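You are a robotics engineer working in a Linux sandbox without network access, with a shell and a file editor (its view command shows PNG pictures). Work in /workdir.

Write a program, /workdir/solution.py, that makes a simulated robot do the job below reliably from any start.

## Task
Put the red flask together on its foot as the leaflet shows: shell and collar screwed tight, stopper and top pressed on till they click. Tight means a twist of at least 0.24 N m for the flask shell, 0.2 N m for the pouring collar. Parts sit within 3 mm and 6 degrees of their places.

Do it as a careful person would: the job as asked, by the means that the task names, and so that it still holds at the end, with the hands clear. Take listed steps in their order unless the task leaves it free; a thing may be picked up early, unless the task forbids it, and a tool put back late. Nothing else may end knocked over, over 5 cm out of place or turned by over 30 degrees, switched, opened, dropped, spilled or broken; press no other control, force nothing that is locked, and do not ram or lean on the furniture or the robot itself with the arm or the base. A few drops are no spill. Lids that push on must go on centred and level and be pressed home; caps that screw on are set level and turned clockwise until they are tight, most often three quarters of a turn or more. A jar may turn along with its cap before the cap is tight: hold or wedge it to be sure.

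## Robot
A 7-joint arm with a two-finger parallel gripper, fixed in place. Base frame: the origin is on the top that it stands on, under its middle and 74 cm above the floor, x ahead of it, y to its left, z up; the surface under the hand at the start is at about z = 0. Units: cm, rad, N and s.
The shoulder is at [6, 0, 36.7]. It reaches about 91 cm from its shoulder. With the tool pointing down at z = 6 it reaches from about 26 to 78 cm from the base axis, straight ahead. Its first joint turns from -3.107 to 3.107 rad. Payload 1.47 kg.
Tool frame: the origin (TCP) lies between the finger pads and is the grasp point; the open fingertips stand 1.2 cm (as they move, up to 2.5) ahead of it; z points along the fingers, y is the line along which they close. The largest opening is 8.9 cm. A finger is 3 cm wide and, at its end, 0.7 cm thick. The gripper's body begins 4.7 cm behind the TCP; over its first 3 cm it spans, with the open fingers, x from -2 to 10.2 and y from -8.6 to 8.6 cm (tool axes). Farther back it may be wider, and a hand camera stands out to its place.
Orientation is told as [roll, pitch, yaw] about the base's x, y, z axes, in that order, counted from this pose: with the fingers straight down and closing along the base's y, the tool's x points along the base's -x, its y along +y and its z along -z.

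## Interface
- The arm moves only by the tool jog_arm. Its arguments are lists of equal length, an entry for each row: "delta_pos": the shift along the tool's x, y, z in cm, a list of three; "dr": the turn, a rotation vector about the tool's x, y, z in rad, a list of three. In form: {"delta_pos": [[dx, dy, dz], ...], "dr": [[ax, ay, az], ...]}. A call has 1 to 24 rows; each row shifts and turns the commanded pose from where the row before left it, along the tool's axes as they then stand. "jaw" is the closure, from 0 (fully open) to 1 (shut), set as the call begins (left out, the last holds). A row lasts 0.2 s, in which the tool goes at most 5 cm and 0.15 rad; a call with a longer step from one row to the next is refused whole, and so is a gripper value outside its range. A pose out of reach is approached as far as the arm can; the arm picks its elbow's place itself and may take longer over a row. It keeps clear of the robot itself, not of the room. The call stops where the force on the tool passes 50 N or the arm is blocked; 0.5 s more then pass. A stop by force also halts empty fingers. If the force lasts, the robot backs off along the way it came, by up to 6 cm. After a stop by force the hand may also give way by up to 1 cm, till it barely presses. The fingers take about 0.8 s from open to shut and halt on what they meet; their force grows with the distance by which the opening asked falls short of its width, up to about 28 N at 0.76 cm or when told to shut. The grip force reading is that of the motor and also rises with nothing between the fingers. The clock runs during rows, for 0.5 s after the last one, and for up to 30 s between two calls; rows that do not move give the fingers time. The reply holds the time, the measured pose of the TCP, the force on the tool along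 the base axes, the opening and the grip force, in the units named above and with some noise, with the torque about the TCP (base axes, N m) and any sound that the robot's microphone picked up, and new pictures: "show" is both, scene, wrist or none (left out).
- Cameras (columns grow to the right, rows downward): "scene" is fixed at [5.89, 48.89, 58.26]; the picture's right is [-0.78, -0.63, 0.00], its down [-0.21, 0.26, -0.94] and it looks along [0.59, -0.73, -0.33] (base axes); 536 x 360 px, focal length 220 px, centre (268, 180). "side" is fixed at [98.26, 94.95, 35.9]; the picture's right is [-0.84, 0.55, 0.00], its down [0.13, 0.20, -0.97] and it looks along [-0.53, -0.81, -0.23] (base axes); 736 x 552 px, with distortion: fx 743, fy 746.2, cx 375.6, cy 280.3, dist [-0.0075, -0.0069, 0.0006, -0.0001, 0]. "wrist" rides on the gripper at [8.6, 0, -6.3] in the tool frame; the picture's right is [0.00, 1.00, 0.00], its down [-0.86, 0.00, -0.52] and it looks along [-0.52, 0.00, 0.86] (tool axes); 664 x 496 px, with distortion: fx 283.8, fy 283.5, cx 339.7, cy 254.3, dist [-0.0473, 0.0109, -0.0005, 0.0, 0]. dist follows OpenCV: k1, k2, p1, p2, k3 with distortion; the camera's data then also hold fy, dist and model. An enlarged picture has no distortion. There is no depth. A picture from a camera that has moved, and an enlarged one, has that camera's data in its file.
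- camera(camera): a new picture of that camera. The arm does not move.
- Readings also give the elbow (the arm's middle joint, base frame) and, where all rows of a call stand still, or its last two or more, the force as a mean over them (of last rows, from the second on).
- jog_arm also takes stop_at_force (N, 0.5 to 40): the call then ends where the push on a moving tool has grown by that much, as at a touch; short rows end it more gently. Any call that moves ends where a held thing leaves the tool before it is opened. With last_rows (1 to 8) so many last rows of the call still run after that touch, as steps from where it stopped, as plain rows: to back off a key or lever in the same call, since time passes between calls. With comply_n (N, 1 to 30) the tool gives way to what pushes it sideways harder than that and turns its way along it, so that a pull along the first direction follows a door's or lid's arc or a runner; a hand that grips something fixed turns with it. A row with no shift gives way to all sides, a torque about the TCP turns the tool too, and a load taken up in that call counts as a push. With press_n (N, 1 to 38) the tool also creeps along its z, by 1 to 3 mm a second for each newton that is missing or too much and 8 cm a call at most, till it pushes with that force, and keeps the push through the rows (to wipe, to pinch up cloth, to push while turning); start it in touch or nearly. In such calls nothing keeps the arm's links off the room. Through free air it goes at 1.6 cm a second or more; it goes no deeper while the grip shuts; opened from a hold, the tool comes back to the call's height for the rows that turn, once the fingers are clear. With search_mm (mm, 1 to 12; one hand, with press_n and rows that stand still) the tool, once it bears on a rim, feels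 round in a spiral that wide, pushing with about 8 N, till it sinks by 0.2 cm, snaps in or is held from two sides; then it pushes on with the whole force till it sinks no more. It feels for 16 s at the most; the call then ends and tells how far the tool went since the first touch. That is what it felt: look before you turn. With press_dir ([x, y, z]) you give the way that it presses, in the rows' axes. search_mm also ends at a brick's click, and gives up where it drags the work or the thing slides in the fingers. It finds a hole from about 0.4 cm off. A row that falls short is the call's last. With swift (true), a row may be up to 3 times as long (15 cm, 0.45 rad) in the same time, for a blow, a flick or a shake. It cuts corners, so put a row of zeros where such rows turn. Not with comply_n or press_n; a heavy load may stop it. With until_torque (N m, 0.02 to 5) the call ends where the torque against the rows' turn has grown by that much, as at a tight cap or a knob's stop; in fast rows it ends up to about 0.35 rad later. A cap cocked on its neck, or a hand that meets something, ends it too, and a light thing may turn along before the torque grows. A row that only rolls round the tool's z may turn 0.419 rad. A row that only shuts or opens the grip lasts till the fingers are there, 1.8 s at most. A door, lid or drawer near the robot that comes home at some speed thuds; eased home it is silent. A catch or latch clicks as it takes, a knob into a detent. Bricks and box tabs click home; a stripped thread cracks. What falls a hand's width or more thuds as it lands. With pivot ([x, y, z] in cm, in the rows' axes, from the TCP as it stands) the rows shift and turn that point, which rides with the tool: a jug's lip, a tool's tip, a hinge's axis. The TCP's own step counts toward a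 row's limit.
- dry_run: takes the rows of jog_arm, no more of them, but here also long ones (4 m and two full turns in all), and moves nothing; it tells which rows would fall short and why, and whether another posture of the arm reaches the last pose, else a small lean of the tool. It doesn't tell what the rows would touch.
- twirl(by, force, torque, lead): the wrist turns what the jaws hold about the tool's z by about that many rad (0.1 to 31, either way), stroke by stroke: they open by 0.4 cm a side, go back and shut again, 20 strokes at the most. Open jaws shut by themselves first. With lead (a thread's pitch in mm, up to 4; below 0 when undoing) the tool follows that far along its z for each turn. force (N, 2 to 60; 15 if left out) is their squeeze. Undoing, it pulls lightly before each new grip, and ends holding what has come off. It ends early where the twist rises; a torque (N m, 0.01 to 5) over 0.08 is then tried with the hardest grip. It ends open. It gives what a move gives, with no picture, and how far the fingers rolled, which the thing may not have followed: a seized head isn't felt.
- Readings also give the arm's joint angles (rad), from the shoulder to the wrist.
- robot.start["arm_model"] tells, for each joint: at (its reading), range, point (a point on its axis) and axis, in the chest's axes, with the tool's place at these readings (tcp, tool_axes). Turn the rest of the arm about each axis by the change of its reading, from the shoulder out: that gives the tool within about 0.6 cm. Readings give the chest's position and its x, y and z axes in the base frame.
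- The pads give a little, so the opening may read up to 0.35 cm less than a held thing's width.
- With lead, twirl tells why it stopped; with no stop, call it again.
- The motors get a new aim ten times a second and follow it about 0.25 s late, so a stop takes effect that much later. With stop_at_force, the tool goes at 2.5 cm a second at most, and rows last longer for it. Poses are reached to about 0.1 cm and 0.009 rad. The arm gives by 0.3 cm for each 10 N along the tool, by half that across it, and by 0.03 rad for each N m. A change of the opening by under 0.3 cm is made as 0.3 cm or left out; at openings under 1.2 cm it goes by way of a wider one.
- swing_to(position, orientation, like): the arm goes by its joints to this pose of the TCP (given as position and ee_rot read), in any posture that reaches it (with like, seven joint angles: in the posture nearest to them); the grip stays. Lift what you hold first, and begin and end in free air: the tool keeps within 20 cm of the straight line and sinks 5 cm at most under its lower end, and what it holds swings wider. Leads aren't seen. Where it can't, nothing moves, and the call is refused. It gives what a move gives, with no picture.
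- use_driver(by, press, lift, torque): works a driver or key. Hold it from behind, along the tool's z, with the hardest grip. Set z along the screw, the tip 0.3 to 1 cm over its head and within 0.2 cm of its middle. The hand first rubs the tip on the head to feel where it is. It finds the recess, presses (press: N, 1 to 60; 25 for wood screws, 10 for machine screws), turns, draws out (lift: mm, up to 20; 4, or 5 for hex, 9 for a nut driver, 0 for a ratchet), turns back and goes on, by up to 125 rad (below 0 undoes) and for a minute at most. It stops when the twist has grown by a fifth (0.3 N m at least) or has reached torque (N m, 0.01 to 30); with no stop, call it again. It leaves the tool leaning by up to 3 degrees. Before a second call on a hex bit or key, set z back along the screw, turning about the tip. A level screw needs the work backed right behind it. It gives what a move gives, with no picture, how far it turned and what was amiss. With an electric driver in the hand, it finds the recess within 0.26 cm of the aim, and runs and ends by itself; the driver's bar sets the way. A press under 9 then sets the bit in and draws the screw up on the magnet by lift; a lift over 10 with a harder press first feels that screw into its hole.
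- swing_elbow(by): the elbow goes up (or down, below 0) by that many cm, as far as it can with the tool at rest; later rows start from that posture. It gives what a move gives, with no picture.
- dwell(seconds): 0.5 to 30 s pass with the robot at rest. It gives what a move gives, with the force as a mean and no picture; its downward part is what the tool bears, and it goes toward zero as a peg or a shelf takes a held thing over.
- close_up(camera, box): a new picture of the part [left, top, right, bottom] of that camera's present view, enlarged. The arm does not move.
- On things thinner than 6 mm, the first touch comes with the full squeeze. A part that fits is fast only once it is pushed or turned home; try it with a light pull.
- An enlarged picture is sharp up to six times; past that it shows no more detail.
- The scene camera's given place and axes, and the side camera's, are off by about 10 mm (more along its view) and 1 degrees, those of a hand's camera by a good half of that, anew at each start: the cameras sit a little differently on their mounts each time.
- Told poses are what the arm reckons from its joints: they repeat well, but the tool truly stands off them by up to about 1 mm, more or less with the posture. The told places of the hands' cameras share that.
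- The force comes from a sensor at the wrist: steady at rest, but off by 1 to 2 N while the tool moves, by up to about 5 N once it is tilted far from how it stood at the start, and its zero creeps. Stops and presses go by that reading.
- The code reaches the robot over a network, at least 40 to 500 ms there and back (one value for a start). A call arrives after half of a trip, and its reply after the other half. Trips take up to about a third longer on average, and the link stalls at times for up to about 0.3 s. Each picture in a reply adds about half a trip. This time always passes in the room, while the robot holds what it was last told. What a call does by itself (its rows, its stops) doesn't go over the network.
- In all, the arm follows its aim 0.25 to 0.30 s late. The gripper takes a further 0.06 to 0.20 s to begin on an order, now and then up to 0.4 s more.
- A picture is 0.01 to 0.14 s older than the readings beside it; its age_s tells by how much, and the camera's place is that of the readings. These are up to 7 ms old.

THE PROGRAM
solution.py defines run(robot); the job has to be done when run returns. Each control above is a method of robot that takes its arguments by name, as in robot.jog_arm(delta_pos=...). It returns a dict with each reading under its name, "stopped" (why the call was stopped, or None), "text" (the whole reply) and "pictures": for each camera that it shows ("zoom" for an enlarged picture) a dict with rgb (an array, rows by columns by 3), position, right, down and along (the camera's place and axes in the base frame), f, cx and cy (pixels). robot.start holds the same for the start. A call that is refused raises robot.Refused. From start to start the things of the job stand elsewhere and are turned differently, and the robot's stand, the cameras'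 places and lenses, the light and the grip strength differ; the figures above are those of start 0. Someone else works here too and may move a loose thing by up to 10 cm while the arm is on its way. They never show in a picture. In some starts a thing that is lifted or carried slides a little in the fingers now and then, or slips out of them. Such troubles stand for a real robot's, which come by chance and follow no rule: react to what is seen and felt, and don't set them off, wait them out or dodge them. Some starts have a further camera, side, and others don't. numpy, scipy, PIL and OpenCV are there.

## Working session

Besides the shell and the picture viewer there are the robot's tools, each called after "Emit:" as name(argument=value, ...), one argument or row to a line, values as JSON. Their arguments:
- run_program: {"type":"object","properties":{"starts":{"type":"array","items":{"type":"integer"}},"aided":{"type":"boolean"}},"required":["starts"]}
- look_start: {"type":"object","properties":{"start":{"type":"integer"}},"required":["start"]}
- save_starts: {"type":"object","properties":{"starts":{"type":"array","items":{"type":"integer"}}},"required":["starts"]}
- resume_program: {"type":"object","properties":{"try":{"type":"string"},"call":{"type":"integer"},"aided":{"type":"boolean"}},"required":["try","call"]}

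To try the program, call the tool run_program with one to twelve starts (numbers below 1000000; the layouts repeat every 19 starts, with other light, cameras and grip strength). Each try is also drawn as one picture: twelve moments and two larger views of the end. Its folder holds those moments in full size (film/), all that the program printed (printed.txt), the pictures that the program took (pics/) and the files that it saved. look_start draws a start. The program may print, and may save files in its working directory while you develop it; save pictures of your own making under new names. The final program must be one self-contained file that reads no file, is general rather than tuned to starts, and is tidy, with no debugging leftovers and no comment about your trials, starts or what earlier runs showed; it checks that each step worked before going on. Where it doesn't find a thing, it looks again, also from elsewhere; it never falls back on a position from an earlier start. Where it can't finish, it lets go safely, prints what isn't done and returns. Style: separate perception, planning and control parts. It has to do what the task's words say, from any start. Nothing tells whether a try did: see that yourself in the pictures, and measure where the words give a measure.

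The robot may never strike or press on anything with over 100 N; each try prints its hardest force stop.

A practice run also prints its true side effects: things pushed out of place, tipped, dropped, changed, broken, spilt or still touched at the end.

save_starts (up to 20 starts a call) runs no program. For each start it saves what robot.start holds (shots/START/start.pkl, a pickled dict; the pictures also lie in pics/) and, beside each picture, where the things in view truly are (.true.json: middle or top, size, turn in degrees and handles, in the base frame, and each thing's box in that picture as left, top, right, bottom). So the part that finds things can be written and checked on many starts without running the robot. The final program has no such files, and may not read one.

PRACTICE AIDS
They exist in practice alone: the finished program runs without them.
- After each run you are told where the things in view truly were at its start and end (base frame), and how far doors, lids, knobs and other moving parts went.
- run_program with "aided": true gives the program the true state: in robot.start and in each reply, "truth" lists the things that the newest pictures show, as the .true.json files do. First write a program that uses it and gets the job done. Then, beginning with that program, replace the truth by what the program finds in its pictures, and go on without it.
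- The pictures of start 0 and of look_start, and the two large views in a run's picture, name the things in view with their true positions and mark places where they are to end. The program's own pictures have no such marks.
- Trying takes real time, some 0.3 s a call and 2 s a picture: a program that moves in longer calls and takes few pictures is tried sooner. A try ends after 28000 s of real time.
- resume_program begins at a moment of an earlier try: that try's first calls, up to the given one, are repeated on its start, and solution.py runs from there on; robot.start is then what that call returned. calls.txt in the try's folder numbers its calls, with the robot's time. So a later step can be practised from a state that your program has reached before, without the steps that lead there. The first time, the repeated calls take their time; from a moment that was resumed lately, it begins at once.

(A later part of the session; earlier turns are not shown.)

Emit:
run_program(
  starts=[244,245,246,247,248,249,250,251,252,253,254,255],
)

```text
start 244: the program ran to its end; ended at 500 s after 291 calls; force stops 0; side effects: none; picture: runs/071_start244/film.png
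truly, at the start (base frame, cm): rubber cushion middle [54.0, 25.2, 3.3], turned -135.0 degrees; glass liner middle [44.4, -1.3, 9.3], turned -135.0 degrees; neck seal middle [60.7, 31.2, 3.7], turned -135.0 degrees; flask shell middle [36.6, -9.1, 9.8], turned -135.0 degrees; pouring collar middle [35.6, 7.6, 3.7], turned -135.0 degrees; flask stopper middle [29.2, 1.2, 4.2], turned -135.0 degrees; flask top middle [63.9, 21.0, 4.8], turned -135.0 degrees; flask foot middle [49.0, 11.8, 3.5], turned -135.0 degrees; flask board middle [49.0, 11.8, 1.8], turned -135.0 degrees
truly, at the end (base frame, cm): rubber cushion middle [48.9, 11.8, 3.8], turned -136.0 degrees; glass liner middle [49.0, 11.9, 10.2], turned -68.0 degrees; neck seal middle [49.0, 11.8, 15.9], turned -136.0 degrees; flask shell middle [49.0, 11.8, 10.8], turned -136.0 degrees; pouring collar middle [49.0, 11.8, 17.9], turned -134.0 degrees; flask stopper middle [49.0, 11.8, 19.1], turned -135.0 degrees; flask top middle [49.0, 11.8, 19.5], turned -135.0 degrees; flask foot middle [49.0, 11.8, 3.5], turned -137.0 degrees; flask board middle [49.0, 11.8, 1.8], turned -135.0 degrees; flask leaflet middle [84.3, 10.7, 13.3], turned -135.0 degrees
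The flask is assembled.

start 245: the program ran to its end; ended at 586 s after 297 calls; force stops 0; side effects: none; picture: runs/071_start245/film.png
truly, at the start (base frame, cm): rubber cushion middle [54.0, 25.2, 3.3], turned -135.0 degrees; glass liner middle [44.4, -1.3, 9.3], turned -135.0 degrees; neck seal middle [60.7, 31.3, 3.7], turned -135.0 degrees; flask shell middle [36.6, -9.1, 9.8], turned -135.0 degrees; pouring collar middle [35.6, 7.6, 3.7], turned -135.0 degrees; flask stopper middle [29.2, 1.2, 4.2], turned -135.0 degrees; flask top middle [63.9, 21.0, 4.8], turned -135.0 degrees; flask foot middle [49.0, 11.8, 3.5], turned -135.0 degrees; flask board middle [49.0, 11.8, 1.8], turned -135.0 degrees
truly, at the end (base frame, cm): rubber cushion middle [49.0, 11.8, 3.8], turned -137.0 degrees; glass liner middle [48.9, 11.9, 10.2], turned -72.0 degrees; neck seal middle [48.9, 11.8, 15.9], turned -140.0 degrees; flask shell middle [49.0, 11.8, 10.8], turned -136.0 degrees; pouring collar middle [49.0, 11.8, 17.9], turned -179.0 degrees; flask stopper middle [49.0, 11.8, 19.1], turned -131.0 degrees; flask top middle [49.0, 11.8, 19.5], turned -135.0 degrees; flask foot middle [49.0, 11.8, 3.5], turned -137.0 degrees; flask board middle [49.0, 11.8, 1.8], turned -135.0 degrees; flask leaflet middle [86.5, 11.1, 13.3], turned -135.0 degrees
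The flask is assembled.

start 246: the program ran to its end; ended at 561 s after 303 calls; force stops 0; side effects: none; picture: runs/071_start246/film.png
truly, at the start (base frame, cm): rubber cushion middle [54.0, 25.2, 3.3], turned -135.0 degrees; glass liner middle [44.4, -1.3, 9.3], turned -135.0 degrees; neck seal middle [60.7, 31.2, 3.7], turned -135.0 degrees; flask shell middle [36.6, -9.1, 9.8], turned -135.0 degrees; pouring collar middle [35.6, 7.6, 3.7], turned -135.0 degrees; flask stopper middle [29.2, 1.2, 4.2], turned -135.0 degrees; flask top middle [63.9, 21.0, 4.8], turned -135.0 degrees; flask foot middle [49.0, 11.8, 3.5], turned -135.0 degrees; flask board middle [49.0, 11.8, 1.8], turned -135.0 degrees
truly, at the end (base frame, cm): rubber cushion middle [49.0, 11.8, 3.8], turned -138.0 degrees; glass liner middle [48.9, 11.8, 10.2], turned -72.0 degrees; neck seal middle [48.9, 11.8, 15.9], turned -140.0 degrees; flask shell middle [49.0, 11.8, 10.8], turned -135.0 degrees; pouring collar middle [49.0, 11.8, 17.9], turned 178.0 degrees; flask stopper middle [49.0, 11.8, 19.1], turned -133.0 degrees; flask top middle [49.0, 11.8, 19.5], turned -128.0 degrees; flask foot middle [49.0, 11.8, 3.5], turned -137.0 degrees; flask board middle [49.0, 11.8, 1.8], turned -135.0 degrees; flask leaflet middle [86.5, 11.1, 13.3], turned -135.0 degrees
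The cushion: it is no longer where it was; looking again.
The flask is assembled.

start 247: the program ran to its end; ended at 540 s after 302 calls; force stops 0; side effects: none; picture: runs/071_start247/film.png
truly, at the start (base frame, cm): rubber cushion middle [54.0, 32.3, 3.3], turned -135.0 degrees; glass liner middle [44.4, 5.8, 9.3], turned -135.0 degrees; neck seal middle [60.7, 38.3, 3.7], turned -135.0 degrees; flask shell middle [36.6, -2.0, 9.8], turned -135.0 degrees; pouring collar middle [35.6, 14.6, 3.7], turned -135.0 degrees; flask stopper middle [29.2, 8.3, 4.2], turned -135.0 degrees; flask top middle [63.9, 28.1, 4.8], turned -135.0 degrees; flask foot middle [49.0, 18.9, 3.5], turned -135.0 degrees; flask board middle [49.0, 18.9, 1.8], turned -135.0 degrees
truly, at the end (base frame, cm): rubber cushion middle [49.1, 18.9, 3.8], turned -140.0 degrees; glass liner middle [49.0, 18.9, 10.2], turned -69.0 degrees; neck seal middle [49.1, 18.9, 15.9], turned -136.0 degrees; flask shell middle [49.0, 18.9, 10.8], turned -137.0 degrees; pouring collar middle [49.0, 18.9, 17.9], turned -180.0 degrees; flask stopper middle [49.0, 18.9, 19.1], turned -131.0 degrees; flask top middle [49.0, 18.9, 19.5], turned -136.0 degrees; flask foot middle [49.0, 18.9, 3.5], turned -137.0 degrees; flask board middle [49.0, 18.9, 1.8], turned -135.0 degrees; flask leaflet middle [82.5, 15.0, 13.3], turned -136.0 degrees
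The flask is assembled.

start 248: the program ran to its end; ended at 553 s after 322 calls; force stops 0; side effects: none; picture: runs/071_start248/film.png
truly, at the start (base frame, cm): rubber cushion middle [54.0, 32.3, 3.3], turned -135.0 degrees; glass liner middle [44.4, 5.8, 9.3], turned -135.0 degrees; neck seal middle [60.7, 38.3, 3.7], turned -135.0 degrees; flask shell middle [36.6, -2.0, 9.8], turned -135.0 degrees; pouring collar middle [35.6, 14.6, 3.7], turned -135.0 degrees; flask stopper middle [29.2, 8.3, 4.2], turned -135.0 degrees; flask top middle [63.9, 28.1, 4.8], turned -135.0 degrees; flask foot middle [49.0, 18.9, 3.5], turned -135.0 degrees; flask board middle [49.0, 18.9, 1.8], turned -135.0 degrees
truly, at the end (base frame, cm): rubber cushion middle [49.1, 18.9, 3.8], turned -134.0 degrees; glass liner middle [49.1, 18.8, 10.2], turned -69.0 degrees; neck seal middle [49.1, 18.8, 15.9], turned -136.0 degrees; flask shell middle [49.0, 18.9, 10.8], turned -136.0 degrees; pouring collar middle [49.0, 18.9, 17.9], turned -179.0 degrees; flask stopper middle [49.0, 18.9, 19.1], turned -147.0 degrees; flask top middle [49.0, 18.9, 19.5], turned -135.0 degrees; flask foot middle [49.0, 18.9, 3.5], turned -137.0 degrees; flask board middle [49.0, 18.9, 1.8], turned -135.0 degrees; flask leaflet middle [86.4, 20.1, 13.3], turned -136.0 degrees
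The flask is assembled.

start 249: the program ran to its end; ended at 597 s after 301 calls; force stops 0; side effects: none; picture: runs/071_start249/film.png
truly, at the start (base frame, cm): rubber cushion middle [54.0, 32.3, 3.3], turned -135.0 degrees; glass liner middle [44.4, 5.8, 9.3], turned -135.0 degrees; neck seal middle [60.7, 38.3, 3.7], turned -135.0 degrees; flask shell middle [36.6, -2.0, 9.8], turned -135.0 degrees; pouring collar middle [35.6, 14.6, 3.7], turned -135.0 degrees; flask stopper middle [29.2, 8.3, 4.2], turned -135.0 degrees; flask top middle [63.9, 28.1, 4.8], turned -135.0 degrees; flask foot middle [49.0, 18.9, 3.5], turned -135.0 degrees; flask board middle [49.0, 18.9, 1.8], turned -135.0 degrees
truly, at the end (base frame, cm): rubber cushion middle [49.1, 18.8, 3.8], turned -136.0 degrees; glass liner middle [49.1, 18.9, 10.2], turned -68.0 degrees; neck seal middle [49.1, 18.9, 15.9], turned -136.0 degrees; flask shell middle [49.1, 18.9, 10.8], turned -133.0 degrees; pouring collar middle [49.1, 18.9, 17.9], turned 179.0 degrees; flask stopper middle [49.1, 18.9, 19.1], turned -135.0 degrees; flask top middle [49.1, 18.9, 19.5], turned -135.0 degrees; flask foot middle [49.0, 18.9, 3.5], turned -136.0 degrees; flask board middle [49.0, 18.9, 1.8], turned -135.0 degrees; flask leaflet middle [88.5, 21.4, 13.3], turned -137.0 degrees
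The flask is assembled.

start 250: the program ran to its end; ended at 595 s after 303 calls; force stops 0; side effects: none; picture: runs/071_start250/film.png
truly, at the start (base frame, cm): rubber cushion middle [61.0, 25.2, 3.3], turned -135.0 degrees; glass liner middle [51.5, -1.3, 9.3], turned -135.0 degrees; neck seal middle [67.7, 31.3, 3.7], turned -135.0 degrees; flask shell middle [43.7, -9.1, 9.8], turned -135.0 degrees; pouring collar middle [42.6, 7.6, 3.7], turned -135.0 degrees; flask stopper middle [36.3, 1.2, 4.2], turned -135.0 degrees; flask top middle [70.9, 21.0, 4.8], turned -135.0 degrees
truly, at the end (base frame, cm): rubber cushion middle [56.1, 11.8, 3.8], turned -137.0 degrees; glass liner middle [56.1, 11.7, 10.2], turned -72.0 degrees; neck seal middle [56.0, 11.7, 15.9], turned -139.0 degrees; flask shell middle [56.1, 11.8, 10.8], turned -137.0 degrees; pouring collar middle [56.1, 11.8, 17.9], turned -89.0 degrees; flask stopper middle [56.1, 11.8, 19.1], turned -135.0 degrees; flask top middle [56.1, 11.8, 19.5], turned -135.0 degrees; flask foot middle [56.1, 11.8, 3.5], turned -136.0 degrees; flask board middle [56.1, 11.8, 1.8], turned -135.0 degrees; flask leaflet middle [90.9, 10.8, 13.3], turned -135.0 degrees
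The flask is assembled.

start 251: the program ran to its end; ended at 630 s after 308 calls; force stops 0; side effects: none; picture: runs/071_start251/film.png
truly, at the start (base frame, cm): rubber cushion middle [57.5, 21.7, 3.3], turned -135.0 degrees; glass liner middle [47.9, -4.8, 9.3], turned -135.0 degrees; neck seal middle [64.2, 27.7, 3.7], turned -135.0 degrees; flask shell middle [40.2, -12.6, 9.8], turned -135.0 degrees; pouring collar middle [39.1, 4.0, 3.7], turned -135.0 degrees; flask stopper middle [32.7, -2.3, 4.2], turned -135.0 degrees; flask top middle [67.4, 17.5, 4.8], turned -135.0 degrees; flask foot middle [52.5, 8.3, 3.5], turned -135.0 degrees; flask board middle [52.5, 8.3, 1.8], turned -135.0 degrees
truly, at the end (base frame, cm): rubber cushion middle [52.6, 8.3, 3.8], turned -139.0 degrees; glass liner middle [52.5, 8.3, 10.2], turned -74.0 degrees; neck seal middle [52.5, 8.3, 15.9], turned -142.0 degrees; flask shell middle [52.6, 8.3, 10.8], turned -136.0 degrees; pouring collar middle [52.6, 8.3, 17.9], turned -130.0 degrees; flask stopper middle [52.6, 8.3, 19.1], turned -135.0 degrees; flask top middle [52.6, 8.3, 19.5], turned -135.0 degrees; flask foot middle [52.6, 8.3, 3.5], turned -136.0 degrees; flask board middle [52.5, 8.3, 1.8], turned -135.0 degrees; flask leaflet middle [91.5, 10.0, 13.3], turned -137.0 degrees
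The flask is assembled.

start 252: the program ran to its end; ended at 518 s after 299 calls; force stops 0; side effects: none; picture: runs/071_start252/film.png
truly, at the start (base frame, cm): rubber cushion middle [54.0, 25.2, 3.3], turned -135.0 degrees; glass liner middle [44.4, -1.3, 9.3], turned -135.0 degrees; neck seal middle [60.7, 31.2, 3.7], turned -135.0 degrees; flask shell middle [36.6, -9.1, 9.8], turned -135.0 degrees; pouring collar middle [35.6, 7.6, 3.7], turned -135.0 degrees; flask stopper middle [29.2, 1.2, 4.2], turned -135.0 degrees; flask top middle [63.9, 21.0, 4.8], turned -135.0 degrees; flask foot middle [49.0, 11.8, 3.5], turned -135.0 degrees; flask board middle [49.0, 11.8, 1.8], turned -135.0 degrees
truly, at the end (base frame, cm): rubber cushion middle [49.0, 11.8, 3.8], turned -136.0 degrees; glass liner middle [49.1, 11.7, 10.2], turned -72.0 degrees; neck seal middle [49.1, 11.7, 15.9], turned -139.0 degrees; flask shell middle [49.1, 11.8, 10.8], turned -136.0 degrees; pouring collar middle [49.1, 11.8, 17.9], turned 178.0 degrees; flask stopper middle [49.1, 11.8, 19.1], turned -134.0 degrees; flask top middle [49.1, 11.8, 19.5], turned -135.0 degrees; flask foot middle [49.1, 11.8, 3.5], turned -136.0 degrees; flask board middle [49.0, 11.8, 1.8], turned -135.0 degrees; flask leaflet middle [84.9, 11.0, 13.3], turned -133.0 degrees
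The flask is assembled.

start 253: the program ran to its end; ended at 668 s after 340 calls; force stops 0; side effects: none; picture: runs/071_start253/film.png
truly, at the start (base frame, cm): rubber cushion middle [50.4, 21.7, 3.3], turned -135.0 degrees; glass liner middle [40.9, -4.8, 9.3], turned -135.0 degrees; neck seal middle [57.1, 27.7, 3.7], turned -135.0 degrees; flask shell middle [33.1, -12.6, 9.8], turned -135.0 degrees; pouring collar middle [32.0, 4.0, 3.7], turned -135.0 degrees; flask stopper middle [25.7, -2.3, 4.2], turned -135.0 degrees; flask top middle [60.3, 17.5, 4.8], turned -135.0 degrees; flask foot middle [45.5, 8.3, 3.5], turned -135.0 degrees; flask board middle [45.5, 8.3, 1.8], turned -135.0 degrees; flask leaflet middle [83.4, 9.6, 13.3], turned -133.0 degrees
truly, at the end (base frame, cm): rubber cushion middle [45.5, 8.3, 3.8], turned -135.0 degrees; glass liner middle [45.6, 8.2, 10.2], turned -69.0 degrees; neck seal middle [45.6, 8.2, 15.9], turned -137.0 degrees; flask shell middle [45.5, 8.3, 10.8], turned -136.0 degrees; pouring collar middle [45.5, 8.3, 17.9], turned -89.0 degrees; flask stopper middle [45.5, 8.3, 19.1], turned -135.0 degrees; flask top middle [45.5, 8.3, 19.5], turned -140.0 degrees; flask foot middle [45.5, 8.3, 3.5], turned -136.0 degrees; flask board middle [45.5, 8.3, 1.8], turned -135.0 degrees; flask leaflet middle [83.4, 9.6, 13.3], turned -133.0 degrees
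The seal: it is not seen in the fingers; looking again.
The flask is assembled.

start 254: the program ran to its end; ended at 612 s after 314 calls; force stops 0; side effects: none; picture: runs/071_start254/film.png
truly, at the start (base frame, cm): rubber cushion middle [61.0, 25.2, 3.3], turned -135.0 degrees; glass liner middle [51.5, -1.3, 9.3], turned -135.0 degrees; neck seal middle [67.7, 31.2, 3.7], turned -135.0 degrees; flask shell middle [43.7, -9.1, 9.8], turned -135.0 degrees; pouring collar middle [42.6, 7.6, 3.7], turned -135.0 degrees; flask stopper middle [36.3, 1.2, 4.2], turned -135.0 degrees; flask top middle [70.9, 21.0, 4.8], turned -135.0 degrees; flask foot middle [56.1, 11.8, 3.5], turned -135.0 degrees; flask board middle [56.1, 11.8, 1.8], turned -135.0 degrees
truly, at the end (base frame, cm): rubber cushion middle [56.1, 11.8, 3.8], turned -130.0 degrees; glass liner middle [56.1, 11.8, 10.3], turned -66.0 degrees; neck seal middle [56.1, 11.7, 15.9], turned -134.0 degrees; flask shell middle [56.1, 11.8, 10.8], turned -136.0 degrees; pouring collar middle [56.1, 11.8, 17.9], turned -139.0 degrees; flask stopper middle [56.1, 11.8, 19.1], turned -134.0 degrees; flask top middle [56.1, 11.8, 19.5], turned -135.0 degrees; flask foot middle [56.1, 11.8, 3.5], turned -136.0 degrees; flask board middle [56.1, 11.8, 1.8], turned -135.0 degrees; flask leaflet middle [93.5, 11.2, 13.3], turned -134.0 degrees
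The cushion: it is no longer where it was; looking again.
The flask is assembled.

start 255: the program ran to its end; ended at 668 s after 358 calls; force stops 0; side effects: none; picture: runs/071_start255/film.png
truly, at the start (base frame, cm): rubber cushion middle [54.0, 32.3, 3.3], turned -135.0 degrees; glass liner middle [44.4, 5.8, 9.3], turned -135.0 degrees; neck seal middle [60.7, 38.3, 3.7], turned -135.0 degrees; flask shell middle [36.6, -2.0, 9.8], turned -135.0 degrees; pouring collar middle [35.6, 14.6, 3.7], turned -135.0 degrees; flask stopper middle [29.2, 8.3, 4.2], turned -135.0 degrees; flask top middle [63.9, 28.1, 4.8], turned -135.0 degrees
truly, at the end (base frame, cm): rubber cushion middle [49.1, 18.9, 3.8], turned -92.0 degrees; glass liner middle [49.1, 18.8, 10.2], turned -71.0 degrees; neck seal middle [49.2, 18.8, 15.9], turned -139.0 degrees; flask shell middle [49.0, 18.9, 10.8], turned -136.0 degrees; pouring collar middle [49.0, 18.9, 17.9], turned -176.0 degrees; flask stopper middle [49.0, 18.9, 19.1], turned -135.0 degrees; flask top middle [49.0, 18.9, 19.5], turned -135.0 degrees; flask foot middle [49.0, 18.9, 3.5], turned -136.0 degrees; flask board middle [49.0, 18.9, 1.8], turned -135.0 degrees; flask leaflet middle [80.0, 12.4, 13.3], turned -136.0 degrees
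The cushion: it is no longer where it was; looking again.
The cushion: it is not seen in the fingers; looking again.
The cushion: it is no longer where it was; looking again.
The flask is assembled.
```

```bash
cd /workdir && cmp solution.py dev/good_v4.py && echo same && wc -l solution.py && ls runs | tail -15 && ls runs/071_start255 && for s in 246 253 254 255; do echo "== $s"; cat runs/071_start$s/printed.txt; done
```

```text
same
1840 solution.py
068_start226
069_start226
070_start226
071_start244
071_start245
071_start246
071_start247
071_start248
071_start249
071_start250
071_start251
071_start252
071_start253
071_start254
071_start255
calls.txt
film
film.png
pics
printed.txt
solution.py
== 246
The cushion: it is no longer where it was; looking again.
The flask is assembled.
== 253
The seal: it is not seen in the fingers; looking again.
The flask is assembled.
== 254
The cushion: it is no longer where it was; looking again.
The flask is assembled.
== 255
The cushion: it is no longer where it was; looking again.
The cushion: it is not seen in the fingers; looking again.
The cushion: it is no longer where it was; looking again.
The flask is assembled.
```

View /workdir/runs/071_start255/film.png

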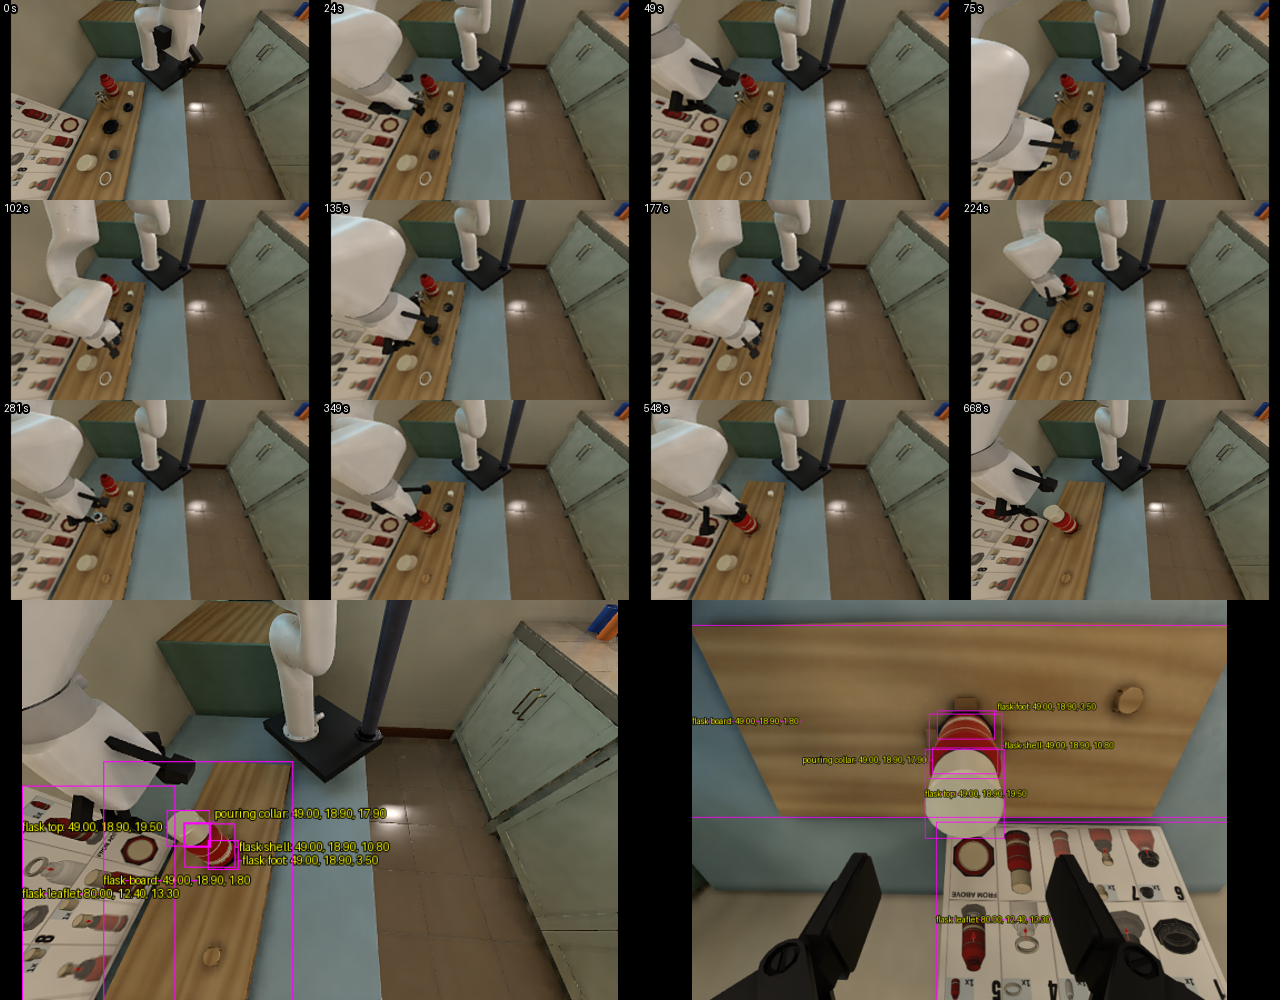

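```bash
cd /workdir && grep -n "not seen in the fingers\|no longer where it was" solution.py; head -c 1500 runs/071_start255/calls.txt; echo; wc -l runs/071_start25[35]/calls.txt; ls runs/071_start255/pics | grep -v json | head -80; echo; ls runs/071_start253/pics | grep -v json | tr '\n' ' '
```

```text
1448:            raise Mishap('it is not seen in the fingers')
1468:        raise Mishap('it is no longer where it was')
1 0.9 s jog_arm
2 1.8 s jog_arm
3 5.4 s jog_arm
4 6.7 s jog_arm
5 9.0 s swing_to
6 9.2 s camera
7 10.4 s close_up
8 11.4 s close_up
9 15.0 s jog_arm
10 15.2 s close_up
11 18.1 s jog_arm
12 18.3 s close_up
13 21.1 s jog_arm
14 21.3 s close_up
15 24.2 s jog_arm
16 24.4 s close_up
17 28.9 s jog_arm
18 29.9 s jog_arm
19 32.4 s jog_arm
20 32.6 s camera
21 35.1 s jog_arm
22 35.3 s camera
23 37.1 s jog_arm
24 37.4 s camera
25 41.4 s close_up
26 44.3 s close_up
27 46.3 s close_up
28 48.8 s close_up
29 51.8 s close_up
30 53.8 s close_up
31 55.5 s close_up
32 57.3 s jog_arm
33 57.5 s camera
34 58.2 s close_up
35 61.1 s jog_arm
36 61.3 s close_up
37 64.2 s jog_arm
38 69.4 s jog_arm
39 70.8 s jog_arm
40 72.6 s jog_arm
41 75.0 s jog_arm
42 75.2 s camera
43 78.1 s jog_arm
44 78.3 s close_up
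45 79.9 s jog_arm
46 82.2 s jog_arm
47 83.4 s jog_arm
48 86.2 s jog_arm
49 86.4 s camera
50 88.9 s jog_arm
51 89.1 s camera
52 91.0 s jog_arm
53 91.2 s camera
54 93.3 s close_up
55 95.2 s jog_arm
56 97.7 s jog_arm
57 98.0 s camera
58 98.6 s close_up
59 101.7 s jog_arm
60 101.9 s close_up
61 103.3 s jog_arm
62 104.2 s jog_arm
63 106.3 s jog_arm
64 106.6 s close_up
65 108.0 s jog_arm
66 109.8 s jog_arm
67 112.0 s jog_arm
68 112.2 s close_up
69 114.8 s jog_arm
70 116.2 s jog_arm
71 118.5 s jog_arm
72 120.0 s jog_arm
73 122.8 s jog_arm
74 123.0 s camera
75 125.5 s jog_arm
76 125.7 s camera
77 127.6 s jog_arm
78 127.8 s camera
79 134.5 s jog_arm
80 134.8 s close_up
81 135.5 s close_up
82 136.2 s close_up
83 
  340 runs/071_start253/calls.txt
  358 runs/071_start255/calls.txt
  698 total
000_scene.png
000_side.png
000_wrist.png
007_wrist.png
008_zoom.png
010_zoom.png
012_zoom.png
015_zoom.png
017_zoom.png
020_zoom.png
025_wrist.png
028_wrist.png
030_wrist.png
031_zoom.png
033_zoom.png
034_zoom.png
035_zoom.png
037_zoom.png
038_zoom.png
039_zoom.png
042_wrist.png
043_zoom.png
046_zoom.png
054_wrist.png
056_zoom.png
062_wrist.png
065_wrist.png
067_wrist.png
068_zoom.png
072_wrist.png
073_zoom.png
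076_zoom.png
080_zoom.png
085_zoom.png
093_wrist.png
095_wrist.png
097_wrist.png
100_zoom.png
101_zoom.png
102_zoom.png
105_wrist.png
106_zoom.png
109_zoom.png
115_wrist.png
117_wrist.png
119_wrist.png
122_zoom.png
123_zoom.png
124_zoom.png
127_wrist.png
128_zoom.png
131_zoom.png
135_zoom.png
138_zoom.png
139_wrist.png
142_zoom.png
147_zoom.png
155_zoom.png
159_wrist.png
161_zoom.png
165_zoom.png
170_zoom.png
171_wrist.png
173_zoom.png
179_zoom.png
181_zoom.png
185_wrist.png
187_zoom.png
191_zoom.png
197_zoom.png
198_wrist.png
200_zoom.png
207_zoom.png
232_zoom.png
235_wrist.png
238_zoom.png
241_zoom.png
244_zoom.png
245_wrist.png
247_zoom.png

000_scene.png 000_side.png 000_wrist.png 006_wrist.png 007_zoom.png 009_zoom.png 012_zoom.png 014_zoom.png 017_zoom.png 022_wrist.png 025_wrist.png 027_wrist.png 028_zoom.png 030_zoom.png 031_zoom.png 033_zoom.png 034_zoom.png 036_zoom.png 037_zoom.png 040_wrist.png 042_zoom.png 051_wrist.png 053_zoom.png 058_zoom.png 063_zoom.png 064_wrist.png 067_zoom.png 073_zoom.png 083_zoom.png 087_wrist.png 089_zoom.png 094_zoom.png 098_zoom.png 099_wrist.png 102_zoom.png 109_zoom.png 110_zoom.png 114_wrist.png 116_zoom.png 121_zoom.png 129_zoom.png 130_wrist.png 132_zoom.png 138_zoom.png 142_wrist.png 144_zoom.png 148_zoom.png 168_zoom.png 175_wrist.png 177_wrist.png 180_wrist.png 182_zoom.png 184_zoom.png 187_zoom.png 189_zoom.png 191_zoom.png 210_zoom.png 212_zoom.png 214_zoom.png 217_wrist.png 219_zoom.png 224_zoom.png 227_zoom.png 228_wrist.png 230_zoom.png 238_zoom.png 258_zoom.png 261_wrist.png 263_zoom.png 267_zoom.png 271_zoom.png 272_wrist.png 274_zoom.png 279_zoom.png 303_zoom.png 306_wrist.png 308_zoom.png 312_zoom.png 316_zoom.png 317_wrist.png 319_zoom.png 325_zoom.png 342_zoom.png 349_wrist.png 351_zoom.png 354_zoom.png 358_zoom.png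 359_wrist.png 361_zoom.png 367_zoom.png 383_zoom.png 
```

```bash
cd /workdir && cut -c1-170 runs/071_start255/calls.txt | sed -n 1,110p
```

```text
1 0.9 s jog_arm
2 1.8 s jog_arm
3 5.4 s jog_arm
4 6.7 s jog_arm
5 9.0 s swing_to
6 9.2 s camera
7 10.4 s close_up
8 11.4 s close_up
9 15.0 s jog_arm
10 15.2 s close_up
11 18.1 s jog_arm
12 18.3 s close_up
13 21.1 s jog_arm
14 21.3 s close_up
15 24.2 s jog_arm
16 24.4 s close_up
17 28.9 s jog_arm
18 29.9 s jog_arm
19 32.4 s jog_arm
20 32.6 s camera
21 35.1 s jog_arm
22 35.3 s camera
23 37.1 s jog_arm
24 37.4 s camera
25 41.4 s close_up
26 44.3 s close_up
27 46.3 s close_up
28 48.8 s close_up
29 51.8 s close_up
30 53.8 s close_up
31 55.5 s close_up
32 57.3 s jog_arm
33 57.5 s camera
34 58.2 s close_up
35 61.1 s jog_arm
36 61.3 s close_up
37 64.2 s jog_arm
38 69.4 s jog_arm
39 70.8 s jog_arm
40 72.6 s jog_arm
41 75.0 s jog_arm
42 75.2 s camera
43 78.1 s jog_arm
44 78.3 s close_up
45 79.9 s jog_arm
46 82.2 s jog_arm
47 83.4 s jog_arm
48 86.2 s jog_arm
49 86.4 s camera
50 88.9 s jog_arm
51 89.1 s camera
52 91.0 s jog_arm
53 91.2 s camera
54 93.3 s close_up
55 95.2 s jog_arm
56 97.7 s jog_arm
57 98.0 s camera
58 98.6 s close_up
59 101.7 s jog_arm
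60 101.9 s close_up
61 103.3 s jog_arm
62 104.2 s jog_arm
63 106.3 s jog_arm
64 106.6 s close_up
65 108.0 s jog_arm
66 109.8 s jog_arm
67 112.0 s jog_arm
68 112.2 s close_up
69 114.8 s jog_arm
70 116.2 s jog_arm
71 118.5 s jog_arm
72 120.0 s jog_arm
73 122.8 s jog_arm
74 123.0 s camera
75 125.5 s jog_arm
76 125.7 s camera
77 127.6 s jog_arm
78 127.8 s camera
79 134.5 s jog_arm
80 134.8 s close_up
81 135.5 s close_up
82 136.2 s close_up
83 138.3 s jog_arm
84 140.2 s jog_arm
85 140.4 s camera
86 141.1 s close_up
87 143.8 s jog_arm
88 144.0 s close_up
89 145.7 s jog_arm
90 148.0 s jog_arm
91 149.3 s jog_arm
92 154.1 s jog_arm
93 154.4 s camera
94 156.9 s jog_arm
95 157.1 s camera
96 158.8 s jog_arm
97 159.0 s camera
98 167.5 s jog_arm
99 167.7 s close_up
100 168.4 s close_up
101 169.2 s close_up
102 170.9 s jog_arm
103 172.8 s jog_arm
104 173.0 s camera
105 173.7 s close_up
106 176.7 s jog_arm
107 176.9 s close_up
108 178.4 s jog_arm
109 179.3 s jog_arm
110 181.5 s jog_arm
```

```bash
cd /workdir && sed -n 1415,1500p solution.py && python3 -c "
from PIL import Image, ImageDraw
def sheet(d, names, out):
    W,H=400,300
    im=Image.new('RGB',(W*4,H*((len(names)+3)//4)))
    for i,n in enumerate(names):
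        p=Image.open(f'{d}/pics/{n}.png').convert('RGB'); p.thumbnail((W,H))
        ImageDraw.Draw(p).text((4,4),n,fill=(255,255,0))
        im.paste(p,((i%4)*W,(i//4)*H))
    im.save(out)
sheet('runs/071_start255',['054_wrist','056_zoom','068_zoom','072_wrist','076_zoom','080_zoom','085_zoom','093_wrist','095_wrist','097_wrist','100_zoom','101_zoom','102_zoom','105_wrist','106_zoom','109_zoom'],'/tmp/s255.png')
sheet('runs/071_start253',['130_wrist','132_zoom','138_zoom','142_wrist','144_zoom','148_zoom','168_zoom','175_wrist','177_wrist','180_wrist','182_zoom','184_zoom','187_zoom','189_zoom','191_zoom','210_zoom'],'/tmp/s253.png')
"
```

```text
        if fit.support > LIKELY:
            self.bench.note(shape, self.bench.flask, fit.pose)
        return fit.support > LIKELY

    def find_on_flask(self, shape):
        bench, handling = self.bench, HANDLING[shape]
        if any(other not in bench.flask for other in list(HANDLING)[:list(HANDLING).index(shape)]):
            return False
        guesses = [bench.home(shape, height)
                   for height in np.arange(handling.seat, handling.rest + 1, 0.8)]
        self.arm.hover(guesses[-1].at(shape.height + 4))
        return self.see_on_flask(shape, guesses)

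    def check_seat(self, shape):
        """Look from just over the flask whether a part sits in its place."""
        home = self.bench.home(shape)
        self.arm.move(at_height(home.base, self.bench.flask_top + 3.8), stride=1.5)
        if not self.see_on_flask(shape, [home, self.bench.flask[shape]]):
            raise Mishap('it is no longer seen on the flask')
        return self.bench.is_home(shape)

    def check_hold(self):
        """Measure how the part sits in the fingers, for it may have slid."""
        arm, shape, pose = self.arm, self.arm.held[0], self.arm.held_pose()
        x, y, z = arm.tool.T
        guesses = [pose.moved(slide * z, turn(tilt * y), arm.tcp + 1.5 * z)
                   for slide in (0, 0.8) for tilt in (0, -0.17, 0.17)]
        width = arm.opening + tip_play(*arm.held, arm.opening)
        oval = shape in RUBBER and width > shape.radius
        tilts = [(y, 0.1), (x, 0.08 if shape is SEAL else 0.02)]
        fit = self.eyes.examine(shape.squeezed(y, width) if oval else shape, guesses,
                                [(x, 0.7), (y, 0.15), (z, 0.9)], tilts, self.bench.others(shape))
        if fit.support < LIKELY or grip_depth(shape, arm.in_tool(fit.pose), arm.opening) < 0.1:
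            raise Mishap('it is not seen in the fingers')
        arm.held = shape, arm.in_tool(fit.pose)


class Carrier:
    """Takes parts, and sets them on the flask or down on the board."""

    def __init__(self, arm, scout, bench):
        self.arm, self.scout, self.bench = arm, scout, bench

    def remeasure(self, shape, span):
        bench = self.bench
        if shape in bench.flask:
            if self.scout.see_on_flask(shape, [bench.flask[shape]]):
                return bench.flask[shape]
        else:
            fit = self.scout.examine_loose(shape, bench.loose[shape], span)
            if fit.support > LIKELY:
                bench.loose[shape] = fit.pose
                return fit.pose
        raise Mishap('it is no longer where it was')

    def straddle(self, shape, pose, grasp, standoff):
        """Bring the open fingers round a part, to the grasp for its pose. Returns that pose."""
        arm = self.arm
        tcp, tool = grasp(pose)
        before = tcp - standoff * tool[:, 2]
        arm.travel(at_height(before, max(before[2], TRAVEL_HEIGHT)), tool)
        self.scout.glance()
        if self.bench.lost:
            raise Mishap(f'the {self.bench.lost[0].name} has been moved')
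        arm.move(before, tool)
        tcp, tool = grasp(self.remeasure(shape, 0.8))
        arm.move_exactly(tcp - standoff * tool[:, 2], tool)
        if arm.feel(arm.aim_tcp + ((tcp - arm.aim_tcp) @ tool[:, 2]) * tool[:, 2], force=4):
            if np.linalg.norm(arm.tcp - tcp) > 0.4:
                raise Mishap('the fingers met something')
        pose = self.remeasure(shape, 0.4)
        miss = at_height(grasp(pose)[0] - arm.tcp, 0)
        if np.linalg.norm(miss) > 0.06:
            arm.move(arm.aim_tcp + miss)
        return pose

    def pinch_on_peg(self, ask):
        """Close on the soft ring so lightly and evenly that it stays free on the peg or neck."""
        arm = self.arm
        arm.wait()
        unloaded = arm.force
        arm.open_to(ask)
        for _ in range(6):
            if abs(arm.opening - ask) < 0.05:
                break
            arm.open_to(ask + 0.6)
```

View /tmp/s255.png

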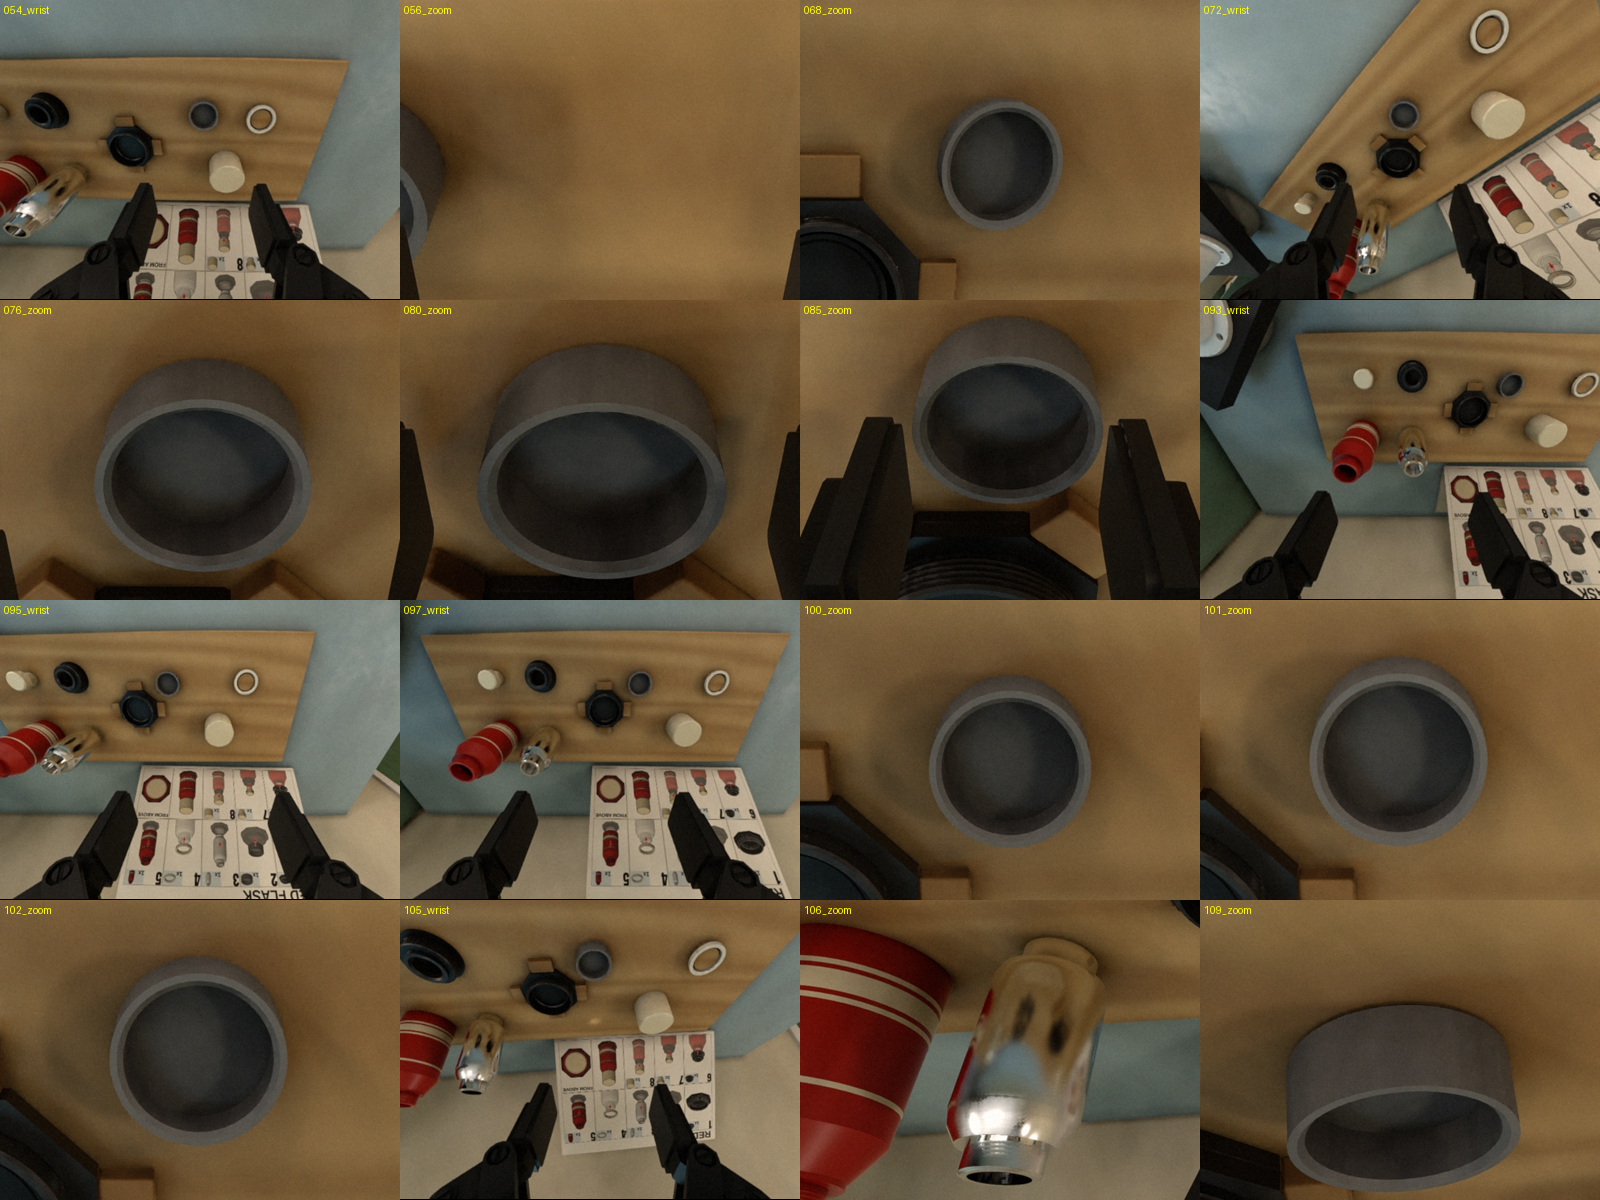

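View /tmp/s253.png

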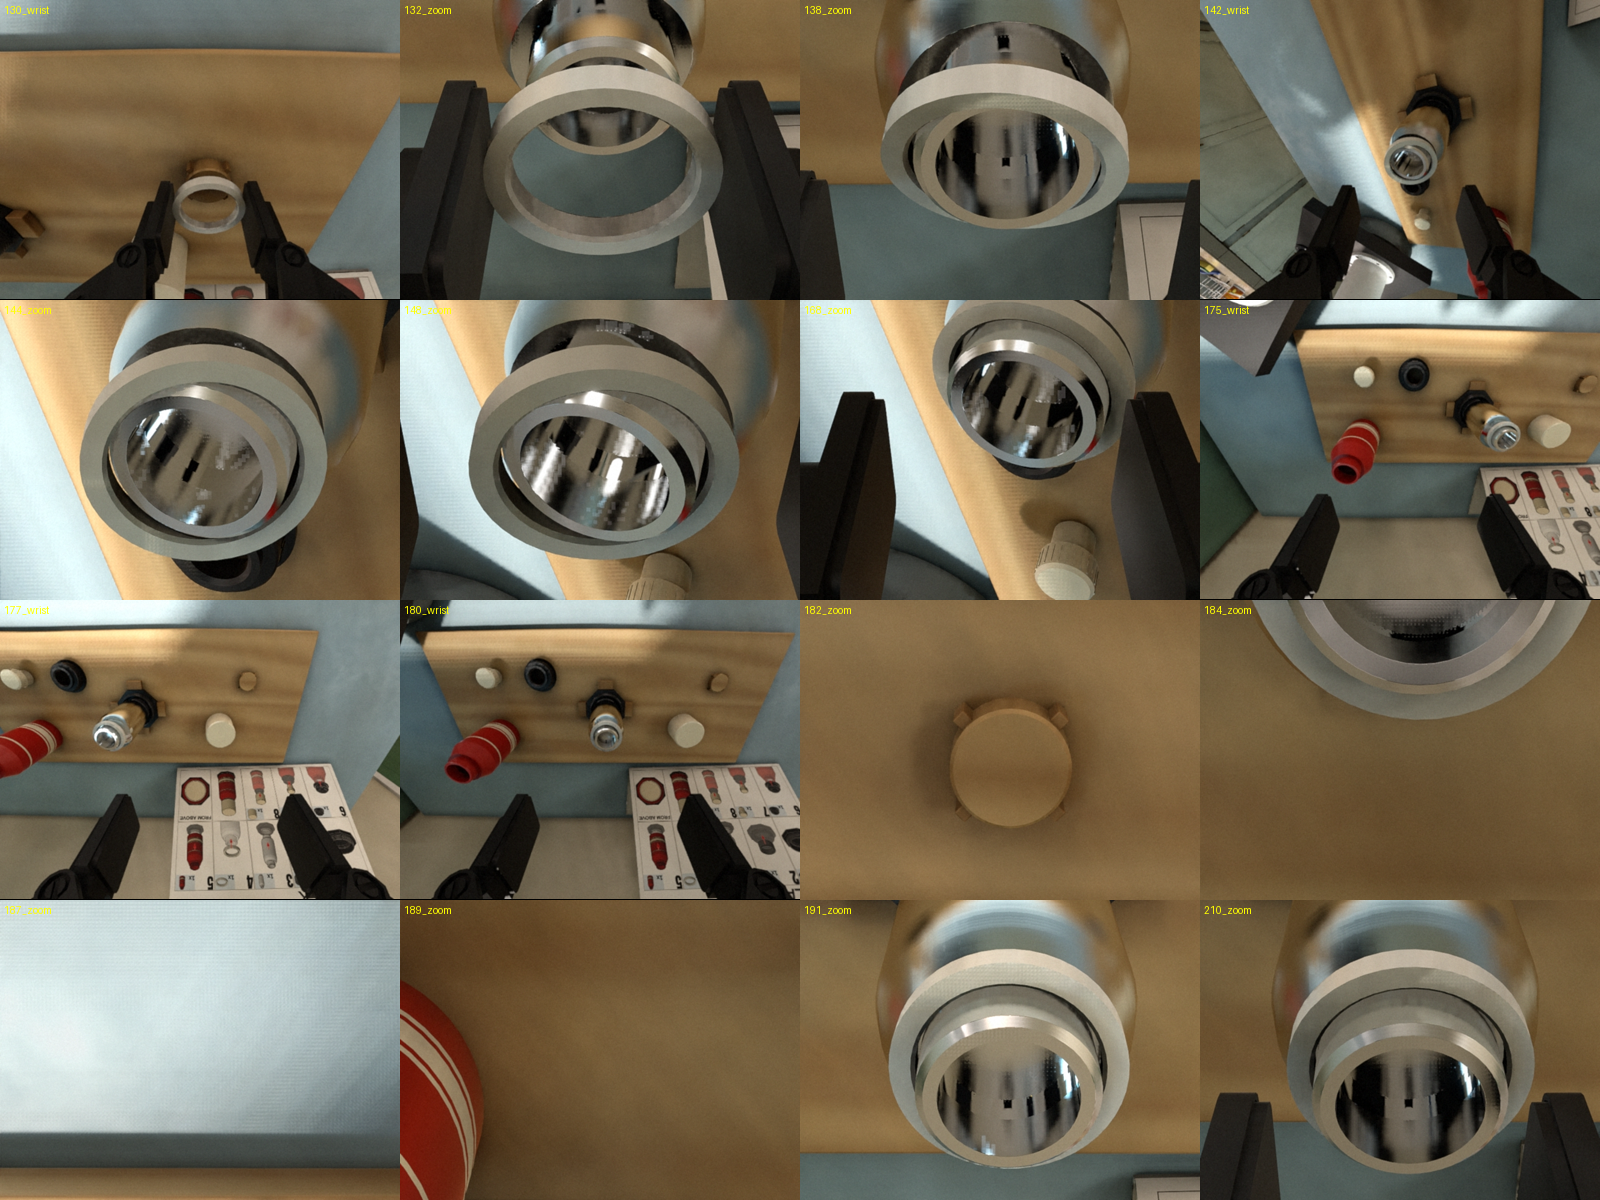

